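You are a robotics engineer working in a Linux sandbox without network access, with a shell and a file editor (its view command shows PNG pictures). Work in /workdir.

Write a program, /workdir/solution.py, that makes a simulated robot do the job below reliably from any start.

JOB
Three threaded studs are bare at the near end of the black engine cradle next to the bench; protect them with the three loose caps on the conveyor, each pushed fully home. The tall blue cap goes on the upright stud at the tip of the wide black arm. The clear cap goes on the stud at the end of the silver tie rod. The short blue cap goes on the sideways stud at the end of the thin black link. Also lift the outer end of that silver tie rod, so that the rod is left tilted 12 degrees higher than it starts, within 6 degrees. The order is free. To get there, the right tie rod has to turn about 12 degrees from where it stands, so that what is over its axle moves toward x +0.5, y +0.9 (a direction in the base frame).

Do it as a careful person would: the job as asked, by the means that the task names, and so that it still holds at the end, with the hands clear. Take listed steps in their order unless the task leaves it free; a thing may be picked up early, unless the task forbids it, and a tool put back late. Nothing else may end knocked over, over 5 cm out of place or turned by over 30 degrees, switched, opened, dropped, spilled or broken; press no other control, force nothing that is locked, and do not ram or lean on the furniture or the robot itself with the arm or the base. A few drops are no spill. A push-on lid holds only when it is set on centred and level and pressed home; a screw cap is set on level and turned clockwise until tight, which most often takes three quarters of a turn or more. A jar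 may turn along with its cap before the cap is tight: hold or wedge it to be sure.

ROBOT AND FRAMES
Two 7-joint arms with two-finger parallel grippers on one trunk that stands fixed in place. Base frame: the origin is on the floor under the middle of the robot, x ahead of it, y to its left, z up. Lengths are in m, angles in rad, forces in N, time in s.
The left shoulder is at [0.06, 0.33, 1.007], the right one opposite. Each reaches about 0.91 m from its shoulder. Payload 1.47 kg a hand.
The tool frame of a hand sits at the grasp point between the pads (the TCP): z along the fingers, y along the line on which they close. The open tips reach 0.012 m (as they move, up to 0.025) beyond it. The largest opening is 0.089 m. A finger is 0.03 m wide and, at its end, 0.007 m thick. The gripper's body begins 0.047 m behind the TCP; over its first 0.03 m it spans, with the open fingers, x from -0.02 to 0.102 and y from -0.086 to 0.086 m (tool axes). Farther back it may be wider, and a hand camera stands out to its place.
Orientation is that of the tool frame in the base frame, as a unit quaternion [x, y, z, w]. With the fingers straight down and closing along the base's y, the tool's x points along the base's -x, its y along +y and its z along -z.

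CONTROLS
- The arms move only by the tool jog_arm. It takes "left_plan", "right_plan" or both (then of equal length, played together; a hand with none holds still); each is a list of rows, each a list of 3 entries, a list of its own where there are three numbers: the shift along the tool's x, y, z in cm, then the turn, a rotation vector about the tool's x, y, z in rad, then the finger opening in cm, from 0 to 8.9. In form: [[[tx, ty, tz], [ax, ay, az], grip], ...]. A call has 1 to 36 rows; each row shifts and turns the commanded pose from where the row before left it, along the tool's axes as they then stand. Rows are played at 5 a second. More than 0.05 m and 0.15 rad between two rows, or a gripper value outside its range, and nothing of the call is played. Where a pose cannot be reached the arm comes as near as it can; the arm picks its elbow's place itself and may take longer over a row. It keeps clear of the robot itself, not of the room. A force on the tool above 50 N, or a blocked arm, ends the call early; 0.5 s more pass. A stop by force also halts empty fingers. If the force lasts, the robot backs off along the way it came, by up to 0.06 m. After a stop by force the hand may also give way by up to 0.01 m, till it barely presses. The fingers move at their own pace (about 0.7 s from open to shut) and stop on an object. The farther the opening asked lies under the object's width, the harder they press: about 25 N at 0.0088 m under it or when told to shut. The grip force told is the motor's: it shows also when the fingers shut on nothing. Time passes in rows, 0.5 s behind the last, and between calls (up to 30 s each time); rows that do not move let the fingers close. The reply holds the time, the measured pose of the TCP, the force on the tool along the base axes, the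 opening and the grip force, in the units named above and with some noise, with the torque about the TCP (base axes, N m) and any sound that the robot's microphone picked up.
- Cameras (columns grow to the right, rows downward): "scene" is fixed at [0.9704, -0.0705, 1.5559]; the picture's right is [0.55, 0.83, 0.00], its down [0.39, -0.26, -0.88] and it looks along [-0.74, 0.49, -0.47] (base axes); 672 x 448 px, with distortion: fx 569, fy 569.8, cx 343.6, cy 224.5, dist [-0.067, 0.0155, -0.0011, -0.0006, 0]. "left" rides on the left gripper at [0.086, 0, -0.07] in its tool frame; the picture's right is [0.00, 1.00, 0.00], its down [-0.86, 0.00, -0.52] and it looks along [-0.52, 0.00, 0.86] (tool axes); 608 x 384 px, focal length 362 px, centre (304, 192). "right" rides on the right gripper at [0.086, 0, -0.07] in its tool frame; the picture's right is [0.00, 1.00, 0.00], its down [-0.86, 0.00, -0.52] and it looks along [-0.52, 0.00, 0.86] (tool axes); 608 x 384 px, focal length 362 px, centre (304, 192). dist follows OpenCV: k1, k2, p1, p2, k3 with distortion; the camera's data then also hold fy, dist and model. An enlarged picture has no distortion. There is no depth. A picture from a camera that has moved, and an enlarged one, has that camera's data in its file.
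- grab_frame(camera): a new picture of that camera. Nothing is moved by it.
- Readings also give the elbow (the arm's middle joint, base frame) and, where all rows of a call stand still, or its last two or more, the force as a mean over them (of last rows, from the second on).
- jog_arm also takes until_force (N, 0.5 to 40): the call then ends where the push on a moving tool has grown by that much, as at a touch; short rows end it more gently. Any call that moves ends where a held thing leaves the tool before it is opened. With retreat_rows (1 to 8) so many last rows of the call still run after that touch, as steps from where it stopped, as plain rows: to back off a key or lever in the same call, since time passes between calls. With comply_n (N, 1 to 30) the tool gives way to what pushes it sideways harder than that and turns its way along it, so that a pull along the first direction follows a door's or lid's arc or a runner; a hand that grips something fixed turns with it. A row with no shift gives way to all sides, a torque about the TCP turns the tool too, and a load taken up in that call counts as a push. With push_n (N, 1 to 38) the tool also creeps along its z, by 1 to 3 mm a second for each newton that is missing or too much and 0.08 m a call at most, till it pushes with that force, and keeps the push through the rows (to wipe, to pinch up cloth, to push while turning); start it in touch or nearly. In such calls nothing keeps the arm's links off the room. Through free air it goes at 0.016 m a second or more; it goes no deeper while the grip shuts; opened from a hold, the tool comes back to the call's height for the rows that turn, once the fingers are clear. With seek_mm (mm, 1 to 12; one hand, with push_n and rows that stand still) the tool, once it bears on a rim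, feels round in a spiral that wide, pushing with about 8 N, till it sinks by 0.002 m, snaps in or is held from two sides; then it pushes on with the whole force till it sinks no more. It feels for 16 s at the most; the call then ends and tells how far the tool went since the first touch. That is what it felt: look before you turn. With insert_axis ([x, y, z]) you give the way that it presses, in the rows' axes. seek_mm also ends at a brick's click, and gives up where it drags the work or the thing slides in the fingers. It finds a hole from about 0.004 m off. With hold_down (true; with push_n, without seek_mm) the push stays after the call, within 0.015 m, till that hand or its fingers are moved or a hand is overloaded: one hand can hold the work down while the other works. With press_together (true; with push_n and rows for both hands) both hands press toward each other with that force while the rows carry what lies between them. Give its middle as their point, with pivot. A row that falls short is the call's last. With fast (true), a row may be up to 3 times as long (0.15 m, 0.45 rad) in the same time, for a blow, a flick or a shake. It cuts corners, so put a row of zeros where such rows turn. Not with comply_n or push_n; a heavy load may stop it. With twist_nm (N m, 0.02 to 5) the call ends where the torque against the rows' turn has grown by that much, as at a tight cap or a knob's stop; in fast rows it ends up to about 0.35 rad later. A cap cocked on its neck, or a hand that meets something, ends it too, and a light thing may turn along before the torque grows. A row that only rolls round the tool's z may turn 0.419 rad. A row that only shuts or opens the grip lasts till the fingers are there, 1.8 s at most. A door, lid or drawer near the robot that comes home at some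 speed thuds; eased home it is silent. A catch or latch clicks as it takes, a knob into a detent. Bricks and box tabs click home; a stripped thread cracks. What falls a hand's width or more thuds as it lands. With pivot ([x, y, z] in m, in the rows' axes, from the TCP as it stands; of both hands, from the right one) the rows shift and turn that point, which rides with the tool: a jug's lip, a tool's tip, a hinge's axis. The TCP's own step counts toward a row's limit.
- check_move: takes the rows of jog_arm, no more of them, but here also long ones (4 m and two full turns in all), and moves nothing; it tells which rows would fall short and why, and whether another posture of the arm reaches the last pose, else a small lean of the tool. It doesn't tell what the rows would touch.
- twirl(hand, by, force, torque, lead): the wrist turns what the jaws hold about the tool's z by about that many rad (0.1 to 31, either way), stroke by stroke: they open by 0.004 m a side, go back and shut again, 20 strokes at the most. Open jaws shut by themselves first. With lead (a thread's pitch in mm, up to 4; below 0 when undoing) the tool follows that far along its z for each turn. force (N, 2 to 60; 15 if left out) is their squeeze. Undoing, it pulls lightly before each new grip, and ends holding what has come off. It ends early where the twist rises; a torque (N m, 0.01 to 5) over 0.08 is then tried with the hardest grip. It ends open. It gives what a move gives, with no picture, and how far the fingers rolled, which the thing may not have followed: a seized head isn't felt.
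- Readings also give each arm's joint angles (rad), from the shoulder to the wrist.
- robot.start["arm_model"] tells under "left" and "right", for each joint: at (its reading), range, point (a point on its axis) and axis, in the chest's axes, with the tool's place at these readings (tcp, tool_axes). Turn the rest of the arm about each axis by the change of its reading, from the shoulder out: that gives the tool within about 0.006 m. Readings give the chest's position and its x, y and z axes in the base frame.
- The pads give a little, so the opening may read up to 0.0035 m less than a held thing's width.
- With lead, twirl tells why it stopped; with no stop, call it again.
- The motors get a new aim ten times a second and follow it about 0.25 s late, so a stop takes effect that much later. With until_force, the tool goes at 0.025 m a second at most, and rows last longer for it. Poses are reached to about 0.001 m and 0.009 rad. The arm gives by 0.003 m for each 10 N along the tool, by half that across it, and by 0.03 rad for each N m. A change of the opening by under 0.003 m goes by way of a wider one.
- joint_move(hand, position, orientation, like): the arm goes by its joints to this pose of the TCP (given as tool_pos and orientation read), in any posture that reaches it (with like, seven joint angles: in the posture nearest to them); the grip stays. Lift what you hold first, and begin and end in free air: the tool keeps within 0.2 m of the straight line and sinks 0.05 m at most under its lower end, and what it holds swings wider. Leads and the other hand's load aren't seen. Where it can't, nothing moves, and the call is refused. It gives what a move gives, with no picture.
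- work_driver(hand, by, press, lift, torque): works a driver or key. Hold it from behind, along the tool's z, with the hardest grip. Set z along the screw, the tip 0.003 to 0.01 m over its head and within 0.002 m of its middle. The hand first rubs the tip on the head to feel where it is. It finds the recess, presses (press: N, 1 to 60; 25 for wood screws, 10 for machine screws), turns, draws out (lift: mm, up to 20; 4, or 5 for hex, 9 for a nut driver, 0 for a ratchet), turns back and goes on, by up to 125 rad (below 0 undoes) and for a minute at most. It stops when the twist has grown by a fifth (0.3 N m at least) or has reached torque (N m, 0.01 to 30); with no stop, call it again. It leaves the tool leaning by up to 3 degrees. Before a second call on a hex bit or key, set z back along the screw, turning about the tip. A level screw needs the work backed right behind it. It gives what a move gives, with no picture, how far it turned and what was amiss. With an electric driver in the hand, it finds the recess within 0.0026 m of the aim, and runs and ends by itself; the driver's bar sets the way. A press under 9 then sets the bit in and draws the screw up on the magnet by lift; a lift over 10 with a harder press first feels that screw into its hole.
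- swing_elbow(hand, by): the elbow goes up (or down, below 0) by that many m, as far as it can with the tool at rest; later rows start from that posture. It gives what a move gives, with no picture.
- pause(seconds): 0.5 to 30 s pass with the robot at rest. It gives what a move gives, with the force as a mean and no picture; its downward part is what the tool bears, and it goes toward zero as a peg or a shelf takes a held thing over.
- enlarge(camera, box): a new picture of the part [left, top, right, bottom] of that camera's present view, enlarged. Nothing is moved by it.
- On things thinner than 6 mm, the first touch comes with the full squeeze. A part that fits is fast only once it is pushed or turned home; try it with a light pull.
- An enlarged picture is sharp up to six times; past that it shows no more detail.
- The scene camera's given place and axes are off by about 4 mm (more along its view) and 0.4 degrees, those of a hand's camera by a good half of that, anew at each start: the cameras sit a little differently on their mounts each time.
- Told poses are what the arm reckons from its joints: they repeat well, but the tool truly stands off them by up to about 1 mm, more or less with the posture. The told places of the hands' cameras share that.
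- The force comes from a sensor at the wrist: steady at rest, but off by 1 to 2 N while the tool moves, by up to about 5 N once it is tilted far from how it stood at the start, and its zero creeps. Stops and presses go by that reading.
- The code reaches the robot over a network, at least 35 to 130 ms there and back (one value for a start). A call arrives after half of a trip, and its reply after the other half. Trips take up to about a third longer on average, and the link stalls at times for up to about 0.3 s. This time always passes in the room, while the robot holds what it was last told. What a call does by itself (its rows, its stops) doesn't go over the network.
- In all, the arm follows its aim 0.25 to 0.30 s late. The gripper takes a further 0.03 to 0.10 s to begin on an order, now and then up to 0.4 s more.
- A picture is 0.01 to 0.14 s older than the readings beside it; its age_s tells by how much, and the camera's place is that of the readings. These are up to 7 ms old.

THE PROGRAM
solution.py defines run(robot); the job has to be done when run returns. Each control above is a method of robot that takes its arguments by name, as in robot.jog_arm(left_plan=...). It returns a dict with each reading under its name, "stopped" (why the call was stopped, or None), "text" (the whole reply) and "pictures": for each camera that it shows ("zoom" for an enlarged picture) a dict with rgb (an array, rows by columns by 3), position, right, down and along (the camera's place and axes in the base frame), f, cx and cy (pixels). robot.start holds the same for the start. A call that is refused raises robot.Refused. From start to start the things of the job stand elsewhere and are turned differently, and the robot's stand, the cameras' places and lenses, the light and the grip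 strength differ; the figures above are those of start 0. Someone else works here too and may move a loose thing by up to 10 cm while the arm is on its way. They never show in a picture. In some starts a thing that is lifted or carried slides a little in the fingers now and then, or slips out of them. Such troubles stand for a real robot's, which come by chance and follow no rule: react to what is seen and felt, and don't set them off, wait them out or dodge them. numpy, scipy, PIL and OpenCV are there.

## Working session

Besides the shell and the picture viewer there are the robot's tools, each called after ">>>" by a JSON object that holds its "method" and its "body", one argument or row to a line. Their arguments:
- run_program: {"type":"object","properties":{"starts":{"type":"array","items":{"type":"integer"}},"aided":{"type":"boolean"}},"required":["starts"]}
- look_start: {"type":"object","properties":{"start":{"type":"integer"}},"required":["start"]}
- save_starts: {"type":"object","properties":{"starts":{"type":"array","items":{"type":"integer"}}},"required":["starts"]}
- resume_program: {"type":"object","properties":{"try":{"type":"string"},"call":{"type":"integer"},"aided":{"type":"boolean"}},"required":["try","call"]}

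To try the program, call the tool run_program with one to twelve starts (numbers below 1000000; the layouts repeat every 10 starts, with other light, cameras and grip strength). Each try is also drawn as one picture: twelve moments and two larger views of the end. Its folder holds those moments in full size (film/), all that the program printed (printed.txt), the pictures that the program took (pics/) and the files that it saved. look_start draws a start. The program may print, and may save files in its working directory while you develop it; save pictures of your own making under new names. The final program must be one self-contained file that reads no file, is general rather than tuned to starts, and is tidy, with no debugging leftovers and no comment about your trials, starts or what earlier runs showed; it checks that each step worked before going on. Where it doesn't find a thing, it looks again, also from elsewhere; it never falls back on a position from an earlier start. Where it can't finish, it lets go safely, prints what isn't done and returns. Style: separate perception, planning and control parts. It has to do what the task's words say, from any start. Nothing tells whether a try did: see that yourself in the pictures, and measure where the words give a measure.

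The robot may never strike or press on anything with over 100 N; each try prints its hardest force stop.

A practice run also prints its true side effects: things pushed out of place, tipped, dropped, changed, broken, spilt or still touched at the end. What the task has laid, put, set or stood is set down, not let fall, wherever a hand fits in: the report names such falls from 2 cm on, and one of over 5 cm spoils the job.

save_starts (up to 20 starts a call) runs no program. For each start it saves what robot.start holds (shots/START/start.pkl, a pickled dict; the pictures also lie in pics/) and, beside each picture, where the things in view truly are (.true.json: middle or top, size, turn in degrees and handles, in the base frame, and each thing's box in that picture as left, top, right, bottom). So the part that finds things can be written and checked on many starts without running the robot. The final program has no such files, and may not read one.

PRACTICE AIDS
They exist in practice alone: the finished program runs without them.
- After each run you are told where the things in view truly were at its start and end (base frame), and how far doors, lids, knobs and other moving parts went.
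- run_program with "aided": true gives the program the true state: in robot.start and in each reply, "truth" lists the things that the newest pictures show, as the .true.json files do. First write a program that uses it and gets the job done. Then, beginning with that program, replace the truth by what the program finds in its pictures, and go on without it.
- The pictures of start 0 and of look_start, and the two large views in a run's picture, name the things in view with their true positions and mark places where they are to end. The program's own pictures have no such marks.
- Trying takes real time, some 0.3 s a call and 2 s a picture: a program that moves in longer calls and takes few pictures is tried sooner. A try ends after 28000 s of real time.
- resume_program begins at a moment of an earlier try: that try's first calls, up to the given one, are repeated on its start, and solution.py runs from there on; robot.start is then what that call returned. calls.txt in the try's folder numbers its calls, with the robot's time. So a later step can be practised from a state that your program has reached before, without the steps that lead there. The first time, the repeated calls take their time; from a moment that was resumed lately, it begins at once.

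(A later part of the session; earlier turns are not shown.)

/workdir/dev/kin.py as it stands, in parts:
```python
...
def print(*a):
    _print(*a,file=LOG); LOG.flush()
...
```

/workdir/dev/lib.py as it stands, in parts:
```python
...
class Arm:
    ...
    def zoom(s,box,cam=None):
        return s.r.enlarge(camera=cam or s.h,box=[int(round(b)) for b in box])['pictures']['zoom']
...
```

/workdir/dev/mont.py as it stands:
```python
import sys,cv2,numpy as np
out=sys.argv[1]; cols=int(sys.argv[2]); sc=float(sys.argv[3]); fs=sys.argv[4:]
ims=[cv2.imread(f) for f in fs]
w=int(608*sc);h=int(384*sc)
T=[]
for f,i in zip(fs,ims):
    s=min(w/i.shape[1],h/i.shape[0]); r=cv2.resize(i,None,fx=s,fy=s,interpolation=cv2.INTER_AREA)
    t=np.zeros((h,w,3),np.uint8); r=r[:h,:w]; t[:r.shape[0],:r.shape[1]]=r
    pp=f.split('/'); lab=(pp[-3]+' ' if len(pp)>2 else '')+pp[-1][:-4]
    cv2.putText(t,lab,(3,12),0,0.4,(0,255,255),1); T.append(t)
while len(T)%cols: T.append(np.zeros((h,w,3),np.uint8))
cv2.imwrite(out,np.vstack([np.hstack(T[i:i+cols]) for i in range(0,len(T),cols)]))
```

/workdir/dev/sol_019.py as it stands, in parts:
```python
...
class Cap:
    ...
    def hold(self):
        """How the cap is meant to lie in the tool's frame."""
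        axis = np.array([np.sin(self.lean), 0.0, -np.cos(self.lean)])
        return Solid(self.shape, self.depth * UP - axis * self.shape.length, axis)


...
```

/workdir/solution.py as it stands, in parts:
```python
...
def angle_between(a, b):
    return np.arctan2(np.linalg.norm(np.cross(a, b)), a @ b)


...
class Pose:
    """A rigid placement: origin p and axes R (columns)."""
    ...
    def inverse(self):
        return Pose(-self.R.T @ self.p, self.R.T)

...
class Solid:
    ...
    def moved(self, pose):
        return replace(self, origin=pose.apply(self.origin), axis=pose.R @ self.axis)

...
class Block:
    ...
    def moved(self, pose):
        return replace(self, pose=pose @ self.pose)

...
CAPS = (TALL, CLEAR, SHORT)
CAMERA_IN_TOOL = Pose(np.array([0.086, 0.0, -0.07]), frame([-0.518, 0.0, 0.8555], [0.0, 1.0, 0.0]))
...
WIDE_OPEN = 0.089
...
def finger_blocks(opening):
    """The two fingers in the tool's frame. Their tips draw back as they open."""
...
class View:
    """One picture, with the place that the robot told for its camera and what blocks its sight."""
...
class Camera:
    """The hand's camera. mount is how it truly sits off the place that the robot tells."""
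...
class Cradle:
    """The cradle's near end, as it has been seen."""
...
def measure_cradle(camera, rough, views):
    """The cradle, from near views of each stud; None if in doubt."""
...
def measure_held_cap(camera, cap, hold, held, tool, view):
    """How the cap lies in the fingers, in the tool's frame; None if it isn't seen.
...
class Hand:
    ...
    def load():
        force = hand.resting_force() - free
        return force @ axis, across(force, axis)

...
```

>>> {"method": "run_program", "body": {
  "starts": [5010,16121,27232,38343,49454,50565,61676,72787,83898,94909,305127,617349]
}}

```text
start 5010: the program ran to its end; ended at 296 s after 184 calls; force stops 0; side effects: none; picture: runs/036_start5010/film.png
truly, at the start (base frame, m): right ball joint stud middle [0.575, 0.533, 1.043], turned to -0.0 degrees (shut -180.0, open 180.0); right tie rod stud middle [0.411, 0.598, 0.954], turned to 0.0 degrees (shut -180.0, open 180.0); right link stud middle [0.278, 0.683, 0.989], turned to 0.0 degrees (shut -180.0, open 180.0); right tie rod middle [0.443, 0.674, 0.98], turned to -0.1 degrees (shut 0.0, open 20.0); right stabiliser link middle [0.398, 0.704, 1.046], turned to -0.0 degrees (shut 0.0, open 70.0); right control arm middle [0.564, 0.725, 1.018], turned to -0.1 degrees (shut 0.0, open 14.0)
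truly, at the end (base frame, m): right tie rod stud middle [0.4, 0.581, 1.001], turned to -0.0 degrees (shut -180.0, open 180.0); right link stud middle [0.278, 0.683, 0.989], turned to -0.0 degrees (shut -180.0, open 180.0); right tie rod middle [0.434, 0.659, 1.01], turned to 11.8 degrees (shut 0.0, open 20.0); tie rod cap middle [0.397, 0.567, 1.021], turned -22.0 degrees; ball joint cap middle [0.575, 0.533, 1.066], turned -90.0 degrees
truly, parts that move: right ball joint stud turns from -180 (shut) to 180 (open) degrees: -0 at the start, -0 to -0 on the way, -0 at the end; right tie rod stud turns from -180 (shut) to 180 (open) degrees: 0 at the start, 0 to 0 on the way, -0 at the end; right link stud turns from -180 (shut) to 180 (open) degrees: 0 at the start, 0 to 0 on the way, -0 at the end; right tie rod turns from 0 (shut) to 20 (open) degrees: -0.1 at the start, -0.2 to 12.8 on the way, 11.8 at the end; right stabiliser link turns from 0 (shut) to 70 (open) degrees: -0 at the start, -0 to 0.1 on the way, 0.1 at the end; right control arm turns from 0 (shut) to 14 (open) degrees: -0.1 at the start, -0.1 to -0.1 on the way, -0.1 at the end
done: three caps are home, and the tie rod is 12.0 degrees higher

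start 16121: the program ran to its end; ended at 287 s after 173 calls; force stops 0; side effects: none; picture: runs/036_start16121/film.png
truly, at the start (base frame, m): right ball joint stud middle [0.575, 0.533, 1.043], turned to -0.0 degrees (shut -180.0, open 180.0); right tie rod stud middle [0.411, 0.598, 0.954], turned to 0.0 degrees (shut -180.0, open 180.0); right link stud middle [0.278, 0.683, 0.989], turned to 0.0 degrees (shut -180.0, open 180.0); right tie rod middle [0.443, 0.674, 0.98], turned to -0.1 degrees (shut 0.0, open 20.0); right stabiliser link middle [0.398, 0.704, 1.046], turned to -0.0 degrees (shut 0.0, open 70.0)
truly, at the end (base frame, m): right tie rod stud middle [0.401, 0.579, 1.005], turned to 0.0 degrees (shut -180.0, open 180.0); right link stud middle [0.278, 0.683, 0.989], turned to 0.0 degrees (shut -180.0, open 180.0); right tie rod middle [0.434, 0.658, 1.012], turned to 12.6 degrees (shut 0.0, open 20.0); tie rod cap middle [0.398, 0.566, 1.025], turned -17.0 degrees; ball joint cap middle [0.575, 0.533, 1.066], turned -79.0 degrees
truly, parts that move: right ball joint stud turns from -180 (shut) to 180 (open) degrees: -0 at the start, -0 to -0 on the way, 0 at the end; right tie rod stud turns from -180 (shut) to 180 (open) degrees: 0 at the start, 0 to 0 on the way, 0 at the end; right link stud turns from -180 (shut) to 180 (open) degrees: 0 at the start, 0 to 0 on the way, 0 at the end; right tie rod turns from 0 (shut) to 20 (open) degrees: -0.1 at the start, -0.2 to 13.1 on the way, 12.6 at the end; right stabiliser link turns from 0 (shut) to 70 (open) degrees: -0 at the start, -0 to -0 on the way, -0 at the end; right control arm turns from 0 (shut) to 14 (open) degrees: -0.1 at the start, -0.1 to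 -0.1 on the way, -0.1 at the end
done: three caps are home, and the tie rod is 12.9 degrees higher

start 27232: the program ran to its end; ended at 304 s after 194 calls; force stops 0; side effects: none; picture: runs/036_start27232/film.png
truly, at the start (base frame, m): right ball joint stud middle [0.575, 0.533, 1.043], turned to -0.0 degrees (shut -180.0, open 180.0); right tie rod stud middle [0.411, 0.598, 0.954], turned to 0.0 degrees (shut -180.0, open 180.0); right link stud middle [0.278, 0.683, 0.989], turned to 0.0 degrees (shut -180.0, open 180.0); right tie rod middle [0.443, 0.674, 0.98], turned to -0.1 degrees (shut 0.0, open 20.0); right stabiliser link middle [0.398, 0.704, 1.046], turned to -0.0 degrees (shut 0.0, open 70.0)
truly, at the end (base frame, m): right tie rod stud middle [0.4, 0.581, 1.0], turned to -0.0 degrees (shut -180.0, open 180.0); right link stud middle [0.278, 0.683, 0.989], turned to -0.0 degrees (shut -180.0, open 180.0); right tie rod middle [0.434, 0.659, 1.009], turned to 11.6 degrees (shut 0.0, open 20.0); tie rod cap middle [0.397, 0.568, 1.02], turned -23.0 degrees; ball joint cap middle [0.575, 0.533, 1.066], turned -90.0 degrees
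truly, parts that move: right ball joint stud turns from -180 (shut) to 180 (open) degrees: -0 at the start, -0 to -0 on the way, -0 at the end; right tie rod stud turns from -180 (shut) to 180 (open) degrees: 0 at the start, 0 to 0 on the way, -0 at the end; right link stud turns from -180 (shut) to 180 (open) degrees: 0 at the start, 0 to 0 on the way, -0 at the end; right tie rod turns from 0 (shut) to 20 (open) degrees: -0.1 at the start, -0.1 to 13 on the way, 11.6 at the end; right stabiliser link turns from 0 (shut) to 70 (open) degrees: -0 at the start, -0 to -0 on the way, -0 at the end; right control arm turns from 0 (shut) to 14 (open) degrees: -0.1 at the start, -0.1 to -0.1 on the way, -0.1 at the end
done: three caps are home, and the tie rod is 11.9 degrees higher

start 38343: the program ran to its end; ended at 299 s after 188 calls; force stops 0; side effects: none; picture: runs/036_start38343/film.png
truly, at the start (base frame, m): right ball joint stud middle [0.575, 0.533, 1.043], turned to -0.0 degrees (shut -180.0, open 180.0); right tie rod stud middle [0.411, 0.598, 0.954], turned to 0.0 degrees (shut -180.0, open 180.0); right link stud middle [0.278, 0.683, 0.989], turned to 0.0 degrees (shut -180.0, open 180.0); right tie rod middle [0.443, 0.674, 0.98], turned to -0.1 degrees (shut 0.0, open 20.0)
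truly, at the end (base frame, m): right tie rod stud middle [0.401, 0.581, 1.0], turned to -0.0 degrees (shut -180.0, open 180.0); right link stud middle [0.278, 0.683, 0.989], turned to -0.0 degrees (shut -180.0, open 180.0); right tie rod middle [0.435, 0.659, 1.009], turned to 11.6 degrees (shut 0.0, open 20.0); tie rod cap middle [0.397, 0.567, 1.02], turned -43.0 degrees; ball joint cap middle [0.575, 0.533, 1.066], turned -84.0 degrees
truly, parts that move: right ball joint stud turns from -180 (shut) to 180 (open) degrees: -0 at the start, -0 to -0 on the way, 0 at the end; right tie rod stud turns from -180 (shut) to 180 (open) degrees: 0 at the start, 0 to 0 on the way, -0 at the end; right link stud turns from -180 (shut) to 180 (open) degrees: 0 at the start, 0 to 0 on the way, -0 at the end; right tie rod turns from 0 (shut) to 20 (open) degrees: -0.1 at the start, -0.2 to 12.8 on the way, 11.6 at the end; right stabiliser link turns from 0 (shut) to 70 (open) degrees: -0 at the start, -0 to -0 on the way, -0 at the end; right control arm turns from 0 (shut) to 14 (open) degrees: -0.1 at the start, -0.1 to -0.1 on the way, -0.1 at the end
done: three caps are home, and the tie rod is 11.9 degrees higher

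start 49454: the program ran to its end; ended at 285 s after 170 calls; force stops 0; side effects: none; picture: runs/036_start49454/film.png
truly, at the start (base frame, m): right ball joint stud middle [0.575, 0.533, 1.043], turned to -0.0 degrees (shut -180.0, open 180.0); right tie rod stud middle [0.411, 0.598, 0.954], turned to 0.0 degrees (shut -180.0, open 180.0); right link stud middle [0.278, 0.683, 0.989], turned to 0.0 degrees (shut -180.0, open 180.0); right tie rod middle [0.443, 0.674, 0.98], turned to -0.1 degrees (shut 0.0, open 20.0); right stabiliser link middle [0.398, 0.704, 1.046], turned to -0.0 degrees (shut 0.0, open 70.0); flange nut middle [0.433, 1.045, 1.14], turned -90.0 degrees; right control arm middle [0.564, 0.725, 1.018], turned to -0.1 degrees (shut 0.0, open 14.0)
truly, at the end (base frame, m): right tie rod stud middle [0.4, 0.58, 1.003], turned to 0.0 degrees (shut -180.0, open 180.0); right link stud middle [0.278, 0.683, 0.989], turned to 0.0 degrees (shut -180.0, open 180.0); right tie rod middle [0.434, 0.658, 1.011], turned to 12.2 degrees (shut 0.0, open 20.0); tie rod cap middle [0.397, 0.567, 1.022], turned -13.0 degrees; ball joint cap middle [0.575, 0.533, 1.066], turned -97.0 degrees
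truly, parts that move: right ball joint stud turns from -180 (shut) to 180 (open) degrees: -0 at the start, -0 to -0 on the way, -0 at the end; right tie rod stud turns from -180 (shut) to 180 (open) degrees: 0 at the start, 0 to 0 on the way, 0 at the end; right link stud turns from -180 (shut) to 180 (open) degrees: 0 at the start, 0 to 0 on the way, 0 at the end; right tie rod turns from 0 (shut) to 20 (open) degrees: -0.1 at the start, -0.2 to 12.9 on the way, 12.2 at the end; right stabiliser link turns from 0 (shut) to 70 (open) degrees: -0 at the start, -0 to 0.1 on the way, 0.1 at the end; right control arm turns from 0 (shut) to 14 (open) degrees: -0.1 at the start, -0.1 to -0.1 on the way, -0.1 at the end
done: three caps are home, and the tie rod is 12.4 degrees higher

start 50565: the program ran to its end; ended at 276 s after 170 calls; force stops 0; side effects: none; picture: runs/036_start50565/film.png
truly, at the start (base frame, m): right ball joint stud middle [0.575, 0.533, 1.043], turned to -0.0 degrees (shut -180.0, open 180.0); right tie rod stud middle [0.411, 0.598, 0.954], turned to 0.0 degrees (shut -180.0, open 180.0); right link stud middle [0.278, 0.683, 0.989], turned to 0.0 degrees (shut -180.0, open 180.0); right tie rod middle [0.443, 0.674, 0.98], turned to -0.1 degrees (shut 0.0, open 20.0); right stabiliser link middle [0.398, 0.704, 1.046], turned to -0.0 degrees (shut 0.0, open 70.0); right control arm middle [0.564, 0.725, 1.018], turned to -0.1 degrees (shut 0.0, open 14.0)
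truly, at the end (base frame, m): right ball joint stud middle [0.575, 0.533, 1.043], turned to -0.0 degrees (shut -180.0, open 180.0); right tie rod stud middle [0.4, 0.58, 1.003], turned to -0.0 degrees (shut -180.0, open 180.0); right link stud middle [0.278, 0.683, 0.989], turned to -0.0 degrees (shut -180.0, open 180.0); right tie rod middle [0.434, 0.658, 1.011], turned to 12.2 degrees (shut 0.0, open 20.0); tie rod cap middle [0.397, 0.567, 1.023], turned -22.0 degrees; ball joint cap middle [0.575, 0.533, 1.066], turned -90.0 degrees
truly, parts that move: right ball joint stud turns from -180 (shut) to 180 (open) degrees: -0 at the start, -0 to -0 on the way, -0 at the end; right tie rod stud turns from -180 (shut) to 180 (open) degrees: 0 at the start, 0 to 0 on the way, -0 at the end; right link stud turns from -180 (shut) to 180 (open) degrees: 0 at the start, 0 to 0 on the way, -0 at the end; right tie rod turns from 0 (shut) to 20 (open) degrees: -0.1 at the start, -0.2 to 12.6 on the way, 12.2 at the end; right stabiliser link turns from 0 (shut) to 70 (open) degrees: -0 at the start, -0 to 0.1 on the way, 0.1 at the end; right control arm turns from 0 (shut) to 14 (open) degrees: -0.1 at the start, -0.1 to -0.1 on the way, -0.1 at the end
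done: three caps are home, and the tie rod is 12.5 degrees higher

start 61676: the program ran to its end; ended at 315 s after 202 calls; force stops 0; side effects: none; picture: runs/036_start61676/film.png
truly, at the start (base frame, m): right ball joint stud middle [0.575, 0.483, 1.043], turned to -0.0 degrees (shut -180.0, open 180.0); right tie rod stud middle [0.411, 0.548, 0.954], turned to 0.0 degrees (shut -180.0, open 180.0); right link stud middle [0.278, 0.633, 0.989], turned to 0.0 degrees (shut -180.0, open 180.0); right tie rod middle [0.443, 0.624, 0.98], turned to -0.1 degrees (shut 0.0, open 20.0); right stabiliser link middle [0.398, 0.654, 1.046], turned to -0.0 degrees (shut 0.0, open 70.0)
truly, at the end (base frame, m): right tie rod stud middle [0.401, 0.531, 0.998], turned to -0.0 degrees (shut -180.0, open 180.0); right link stud middle [0.278, 0.633, 0.989], turned to -0.0 degrees (shut -180.0, open 180.0); right tie rod middle [0.435, 0.61, 1.008], turned to 11.1 degrees (shut 0.0, open 20.0); tie rod cap middle [0.398, 0.518, 1.017], turned -22.0 degrees; ball joint cap middle [0.575, 0.483, 1.066], turned -90.0 degrees
truly, parts that move: right ball joint stud turns from -180 (shut) to 180 (open) degrees: -0 at the start, -0 to -0 on the way, 0 at the end; right tie rod stud turns from -180 (shut) to 180 (open) degrees: 0 at the start, 0 to 0 on the way, -0 at the end; right link stud turns from -180 (shut) to 180 (open) degrees: 0 at the start, 0 to 0 on the way, -0 at the end; right tie rod turns from 0 (shut) to 20 (open) degrees: -0.1 at the start, -0.2 to 12.7 on the way, 11.1 at the end; right stabiliser link turns from 0 (shut) to 70 (open) degrees: -0 at the start, -0 to -0 on the way, -0 at the end; right control arm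 turns from 0 (shut) to 14 (open) degrees: -0.1 at the start, -0.1 to -0.1 on the way, -0.1 at the end
done: three caps are home, and the tie rod is 11.4 degrees higher

start 72787: the program ran to its end; ended at 297 s after 189 calls; force stops 0; side effects: none; picture: runs/036_start72787/film.png
truly, at the start (base frame, m): right ball joint stud middle [0.575, 0.483, 1.043], turned to -0.0 degrees (shut -180.0, open 180.0); right tie rod stud middle [0.411, 0.548, 0.954], turned to 0.0 degrees (shut -180.0, open 180.0); right link stud middle [0.278, 0.633, 0.989], turned to 0.0 degrees (shut -180.0, open 180.0); right tie rod middle [0.443, 0.624, 0.98], turned to -0.1 degrees (shut 0.0, open 20.0); right stabiliser link middle [0.398, 0.654, 1.046], turned to -0.0 degrees (shut 0.0, open 70.0); right control arm middle [0.564, 0.675, 1.018], turned to -0.1 degrees (shut 0.0, open 14.0)
truly, at the end (base frame, m): right tie rod stud middle [0.4, 0.531, 1.001], turned to -0.0 degrees (shut -180.0, open 180.0); right link stud middle [0.278, 0.633, 0.989], turned to -0.0 degrees (shut -180.0, open 180.0); right tie rod middle [0.434, 0.609, 1.01], turned to 11.8 degrees (shut 0.0, open 20.0); tie rod cap middle [0.397, 0.517, 1.02], turned -2.0 degrees; ball joint cap middle [0.575, 0.483, 1.066], turned -102.0 degrees
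truly, parts that move: right ball joint stud turns from -180 (shut) to 180 (open) degrees: -0 at the start, -0 to -0 on the way, -0 at the end; right tie rod stud turns from -180 (shut) to 180 (open) degrees: 0 at the start, 0 to 0 on the way, -0 at the end; right link stud turns from -180 (shut) to 180 (open) degrees: 0 at the start, 0 to 0 on the way, -0 at the end; right tie rod turns from 0 (shut) to 20 (open) degrees: -0.1 at the start, -0.1 to 12.8 on the way, 11.8 at the end; right stabiliser link turns from 0 (shut) to 70 (open) degrees: -0 at the start, -0 to -0 on the way, -0 at the end; right control arm turns from 0 (shut) to 14 (open) degrees: -0.1 at the start, -0.1 to -0.1 on the way, -0.1 at the end
done: three caps are home, and the tie rod is 12.0 degrees higher

start 83898: the program ran to its end; ended at 299 s after 175 calls; force stops 0; side effects: none; picture: runs/036_start83898/film.png
truly, at the start (base frame, m): right ball joint stud middle [0.575, 0.533, 1.043], turned to -0.0 degrees (shut -180.0, open 180.0); right tie rod stud middle [0.411, 0.598, 0.954], turned to 0.0 degrees (shut -180.0, open 180.0); right link stud middle [0.278, 0.683, 0.989], turned to 0.0 degrees (shut -180.0, open 180.0); right tie rod middle [0.443, 0.674, 0.98], turned to -0.1 degrees (shut 0.0, open 20.0); right stabiliser link middle [0.398, 0.704, 1.046], turned to -0.0 degrees (shut 0.0, open 70.0); flange nut middle [0.433, 1.045, 1.14], turned -90.0 degrees; right control arm middle [0.564, 0.725, 1.018], turned to -0.1 degrees (shut 0.0, open 14.0)
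truly, at the end (base frame, m): right tie rod stud middle [0.4, 0.58, 1.004], turned to 0.0 degrees (shut -180.0, open 180.0); right link stud middle [0.278, 0.683, 0.989], turned to 0.0 degrees (shut -180.0, open 180.0); right tie rod middle [0.434, 0.658, 1.011], turned to 12.4 degrees (shut 0.0, open 20.0); tie rod cap middle [0.397, 0.567, 1.024], turned -13.0 degrees; ball joint cap middle [0.575, 0.533, 1.066], turned -90.0 degrees
truly, parts that move: right ball joint stud turns from -180 (shut) to 180 (open) degrees: -0 at the start, -0 to -0 on the way, -0 at the end; right tie rod stud turns from -180 (shut) to 180 (open) degrees: 0 at the start, 0 to 0 on the way, 0 at the end; right link stud turns from -180 (shut) to 180 (open) degrees: 0 at the start, 0 to 0 on the way, 0 at the end; right tie rod turns from 0 (shut) to 20 (open) degrees: -0.1 at the start, -0.1 to 13 on the way, 12.4 at the end; right stabiliser link turns from 0 (shut) to 70 (open) degrees: -0 at the start, -0 to -0 on the way, -0 at the end; right control arm turns from 0 (shut) to 14 (open) degrees: -0.1 at the start, -0.1 to -0.1 on the way, -0.1 at the end
done: three caps are home, and the tie rod is 12.7 degrees higher

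start 94909: the program ran to its end; ended at 298 s after 184 calls; force stops 0; side effects: none; picture: runs/036_start94909/film.png
truly, at the start (base frame, m): right ball joint stud middle [0.575, 0.533, 1.043], turned to -0.0 degrees (shut -180.0, open 180.0); right tie rod stud middle [0.411, 0.598, 0.954], turned to 0.0 degrees (shut -180.0, open 180.0); right link stud middle [0.278, 0.683, 0.989], turned to 0.0 degrees (shut -180.0, open 180.0); right tie rod middle [0.443, 0.674, 0.98], turned to -0.1 degrees (shut 0.0, open 20.0); sheet clip lever middle [-0.003, 0.674, 1.341], turned to -0.0 degrees (shut 0.0, open 20.0); right stabiliser link middle [0.398, 0.704, 1.046], turned to -0.0 degrees (shut 0.0, open 70.0); right control arm middle [0.564, 0.725, 1.018], turned to -0.1 degrees (shut 0.0, open 14.0)
truly, at the end (base frame, m): right tie rod stud middle [0.4, 0.58, 1.002], turned to -0.0 degrees (shut -180.0, open 180.0); right link stud middle [0.278, 0.683, 0.989], turned to -0.0 degrees (shut -180.0, open 180.0); right tie rod middle [0.434, 0.659, 1.01], turned to 11.9 degrees (shut 0.0, open 20.0); tie rod cap middle [0.397, 0.567, 1.021], turned -22.0 degrees; ball joint cap middle [0.575, 0.533, 1.066], turned -90.0 degrees
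truly, parts that move: right ball joint stud turns from -180 (shut) to 180 (open) degrees: -0 at the start, -0 to -0 on the way, 0 at the end; right tie rod stud turns from -180 (shut) to 180 (open) degrees: 0 at the start, 0 to 0 on the way, -0 at the end; right link stud turns from -180 (shut) to 180 (open) degrees: 0 at the start, 0 to 0 on the way, -0 at the end; right tie rod turns from 0 (shut) to 20 (open) degrees: -0.1 at the start, -0.1 to 13 on the way, 11.9 at the end; sheet clip lever turns from 0 (shut) to 20 (open) degrees: -0 at the start, -0 to -0 on the way, -0 at the end; right stabiliser link turns from 0 (shut) to 70 (open) degrees: -0 at the start, -0 to -0 on the way, 0 at the end; right control arm turns from 0 (shut) to 14 (open) degrees: -0.1 at the start, -0.1 to -0.1 on the way, -0.1 at the end
done: three caps are home, and the tie rod is 12.3 degrees higher

start 305127: the program ran to its end; ended at 304 s after 187 calls; force stops 0; side effects: none; picture: runs/036_start305127/film.png
truly, at the start (base frame, m): right ball joint stud middle [0.575, 0.483, 1.043], turned to -0.0 degrees (shut -180.0, open 180.0); right tie rod stud middle [0.411, 0.548, 0.954], turned to 0.0 degrees (shut -180.0, open 180.0); right link stud middle [0.278, 0.633, 0.989], turned to 0.0 degrees (shut -180.0, open 180.0); right tie rod middle [0.443, 0.624, 0.98], turned to -0.1 degrees (shut 0.0, open 20.0); right stabiliser link middle [0.398, 0.654, 1.046], turned to -0.0 degrees (shut 0.0, open 70.0); sheet clip lever middle [-0.003, 0.624, 1.341], turned to -0.0 degrees (shut 0.0, open 20.0); right control arm middle [0.564, 0.675, 1.018], turned to -0.1 degrees (shut 0.0, open 14.0)
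truly, at the end (base frame, m): right tie rod stud middle [0.401, 0.53, 1.002], turned to -0.0 degrees (shut -180.0, open 180.0); right link stud middle [0.278, 0.633, 0.989], turned to -0.0 degrees (shut -180.0, open 180.0); right tie rod middle [0.434, 0.609, 1.01], turned to 11.9 degrees (shut 0.0, open 20.0); tie rod cap middle [0.397, 0.517, 1.021], turned -22.0 degrees; ball joint cap middle [0.575, 0.483, 1.066], turned -90.0 degrees
truly, parts that move: right ball joint stud turns from -180 (shut) to 180 (open) degrees: -0 at the start, -0 to -0 on the way, -0 at the end; right tie rod stud turns from -180 (shut) to 180 (open) degrees: 0 at the start, 0 to 0 on the way, -0 at the end; right link stud turns from -180 (shut) to 180 (open) degrees: 0 at the start, 0 to 0 on the way, -0 at the end; right tie rod turns from 0 (shut) to 20 (open) degrees: -0.1 at the start, -0.1 to 12.8 on the way, 11.9 at the end; right stabiliser link turns from 0 (shut) to 70 (open) degrees: -0 at the start, -0 to -0 on the way, -0 at the end; sheet clip lever turns from 0 (shut) to 20 (open) degrees: -0 at the start, -0 to -0 on the way, -0 at the end; right control arm turns from 0 (shut) to 14 (open) degrees: -0.1 at the start, -0.1 to -0.1 on the way, -0.1 at the end
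done: three caps are home, and the tie rod is 12.1 degrees higher

start 617349: the program ran to its end; ended at 303 s after 187 calls; force stops 0; side effects: none; picture: runs/036_start617349/film.png
truly, at the start (base frame, m): right ball joint stud middle [0.575, 0.533, 1.043], turned to -0.0 degrees (shut -180.0, open 180.0); right tie rod stud middle [0.411, 0.598, 0.954], turned to 0.0 degrees (shut -180.0, open 180.0); right link stud middle [0.278, 0.683, 0.989], turned to 0.0 degrees (shut -180.0, open 180.0); right tie rod middle [0.443, 0.674, 0.98], turned to -0.1 degrees (shut 0.0, open 20.0); right stabiliser link middle [0.398, 0.704, 1.046], turned to -0.0 degrees (shut 0.0, open 70.0); flange nut middle [0.433, 1.045, 1.14], turned -90.0 degrees; right control arm middle [0.564, 0.725, 1.018], turned to -0.1 degrees (shut 0.0, open 14.0)
truly, at the end (base frame, m): right tie rod stud middle [0.4, 0.581, 1.001], turned to -0.0 degrees (shut -180.0, open 180.0); right link stud middle [0.278, 0.683, 0.989], turned to -0.0 degrees (shut -180.0, open 180.0); right tie rod middle [0.434, 0.659, 1.009], turned to 11.7 degrees (shut 0.0, open 20.0); tie rod cap middle [0.397, 0.567, 1.02], turned -1.0 degrees; ball joint cap middle [0.575, 0.533, 1.066], turned -96.0 degrees
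truly, parts that move: right ball joint stud turns from -180 (shut) to 180 (open) degrees: -0 at the start, -0 to -0 on the way, -0 at the end; right tie rod stud turns from -180 (shut) to 180 (open) degrees: 0 at the start, 0 to 0 on the way, -0 at the end; right link stud turns from -180 (shut) to 180 (open) degrees: 0 at the start, 0 to 0 on the way, -0 at the end; right tie rod turns from 0 (shut) to 20 (open) degrees: -0.1 at the start, -0.2 to 12.9 on the way, 11.7 at the end; right stabiliser link turns from 0 (shut) to 70 (open) degrees: -0 at the start, -0 to -0 on the way, -0 at the end; right control arm turns from 0 (shut) to 14 (open) degrees: -0.1 at the start, -0.1 to -0.1 on the way, -0.1 at the end
done: three caps are home, and the tie rod is 11.9 degrees higher
```

```bash
cd /workdir; cmp solution.py runs/036_start5010/solution.py && echo same; A=""; for d in runs/036_*; do A="$A $(ls $d/pics/*zoom.png | tail -1)"; done; python dev/mont.py /tmp/m.png 4 0.5 $A
cat > dev/a16.py <<'E'
import sys,json,glob
exec(open('/workdir/solution.py').read())
def view(f,opening=WIDE_OPEN):
    p=json.load(open(f[:-3]+'json')); p['rgb']=cv2.imread(f)[...,::-1]
    v=View(p); v.tool=v.told@CAMERA_IN_TOOL.inverse(); v.masks=[b.moved(v.tool) for b in finger_blocks(opening)]; return v
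for d in sys.argv[1:]:
    F=sorted(glob.glob(d+'/pics/*zoom.png')); f0=json.load(open(d+'/pics/000_left.json'))['f']
    Z=[json.load(open(f[:-3]+'json'))['f']/f0 for f in F]
    n=sum(z>2.1 for z in Z); dy=-0.05 if d[-1] in '67' else 0
    if n!=10: print(d,'stud views',n); continue
    cam=Camera(); V=[view(f) for f in F[:10]]
    measure_cradle(cam,Cradle(Pose(np.array([0.575,0.533+dy,1.027]))),{'arm':V[:4],'rod':V[4:7],'link':V[7:]})
    k=-1; out=[]
    for f,z in zip(F,Z):
        if abs(z-1.6)<0.05: k+=1; cap=CAPS[k]; hold=held=next(cap.holds)
        elif z<1.3:
            v=view(f,0.021); h=measure_held_cap(cam,cap,hold,held,v.tool,v)
            if h is None: out.append(cap.name[0]+'?'); continue
            held=h; out.append(f"{cap.name[0]}{1000*np.linalg.norm(h.tip-hold.tip):.0f}mm/{np.degrees(angle_between(h.axis,hold.axis)):.0f}°")
    print(d[9:],*out,flush=True)
E
python dev/a16.py runs/036_*
```

```text
same
start16121 t2mm/0° t1mm/1° c1mm/1° c1mm/0° s3mm/1° s3mm/0° s3mm/0°
start27232 t2mm/1° t2mm/1° c2mm/1° c2mm/0° c2mm/0° s2mm/2° s2mm/0°
start305127 t3mm/0° t3mm/0° c1mm/1° c1mm/1° s3mm/0° s3mm/1°
start38343 t1mm/0° t1mm/1° c2mm/1° c4mm/2° c3mm/2° s2mm/1° s0mm/2°
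start49454 t2mm/1° t1mm/0° c1mm/0° c0mm/0° s2mm/1° s3mm/1°
start5010 t2mm/1° t1mm/1° c2mm/1° c2mm/1° s2mm/0° s4mm/1°
start50565 t2mm/1° t1mm/1° c2mm/1° c2mm/1° s2mm/0° s3mm/1°
start61676 t2mm/0° t1mm/1° c2mm/1° c2mm/0° s2mm/1° s1mm/0°
start617349 t2mm/1° t1mm/0° c1mm/0° c1mm/0° s3mm/0° s4mm/0° s1mm/0°
start72787 t2mm/1° t1mm/0° c1mm/0° c3mm/1° c3mm/1° s2mm/1° s1mm/1°
start83898 t3mm/1° t2mm/1° c1mm/0° c1mm/1° s1mm/1° s2mm/1° s2mm/1°
start94909 t2mm/1° t2mm/1° c1mm/1° c1mm/0° s2mm/0° s3mm/1°
```

View /tmp/m.png

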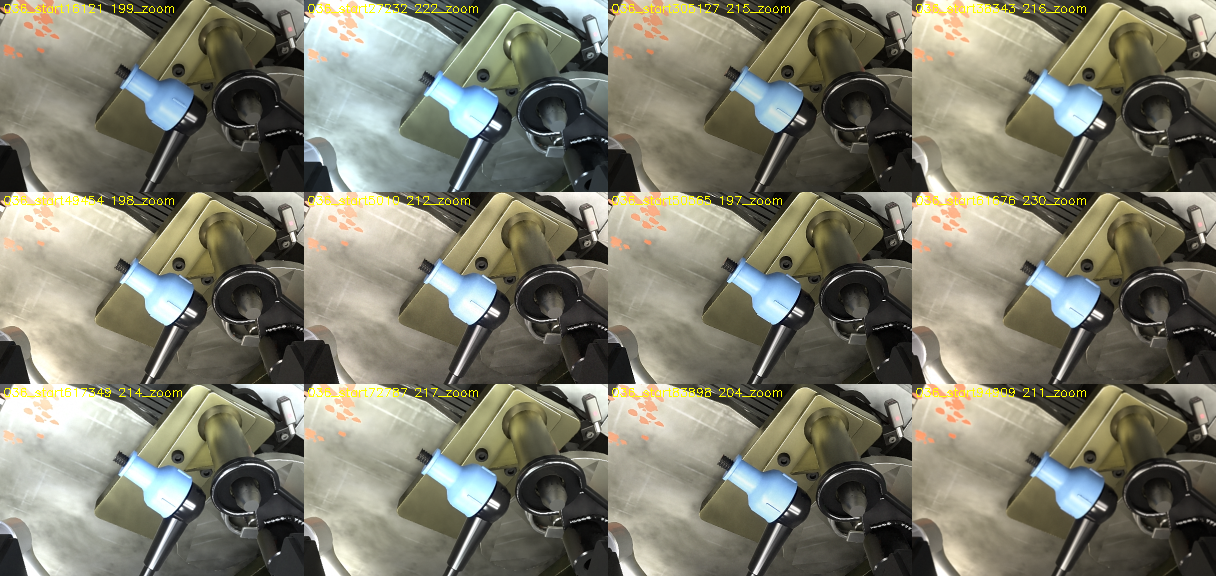

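```bash
cd /workdir; A=""; for d in runs/027_* runs/031_*; do A="$A $(ls $d/pics/*zoom.png | tail -1)"; done; python dev/mont.py /tmp/m.png 6 0.36 $A; cmp solution.py dev/sol_036.py && echo final-unchanged; grep -n -i -E '_log|pickle|open\(|truth|debug' solution.py; wc -l solution.py
```

```text
final-unchanged
1527 solution.py
```

View /tmp/m.png

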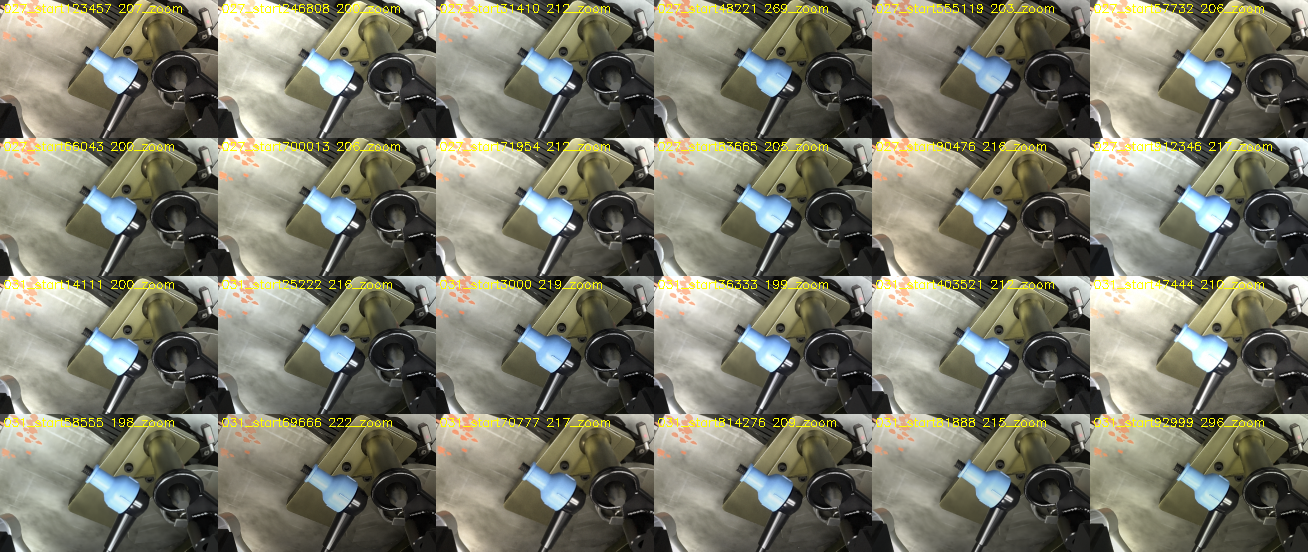

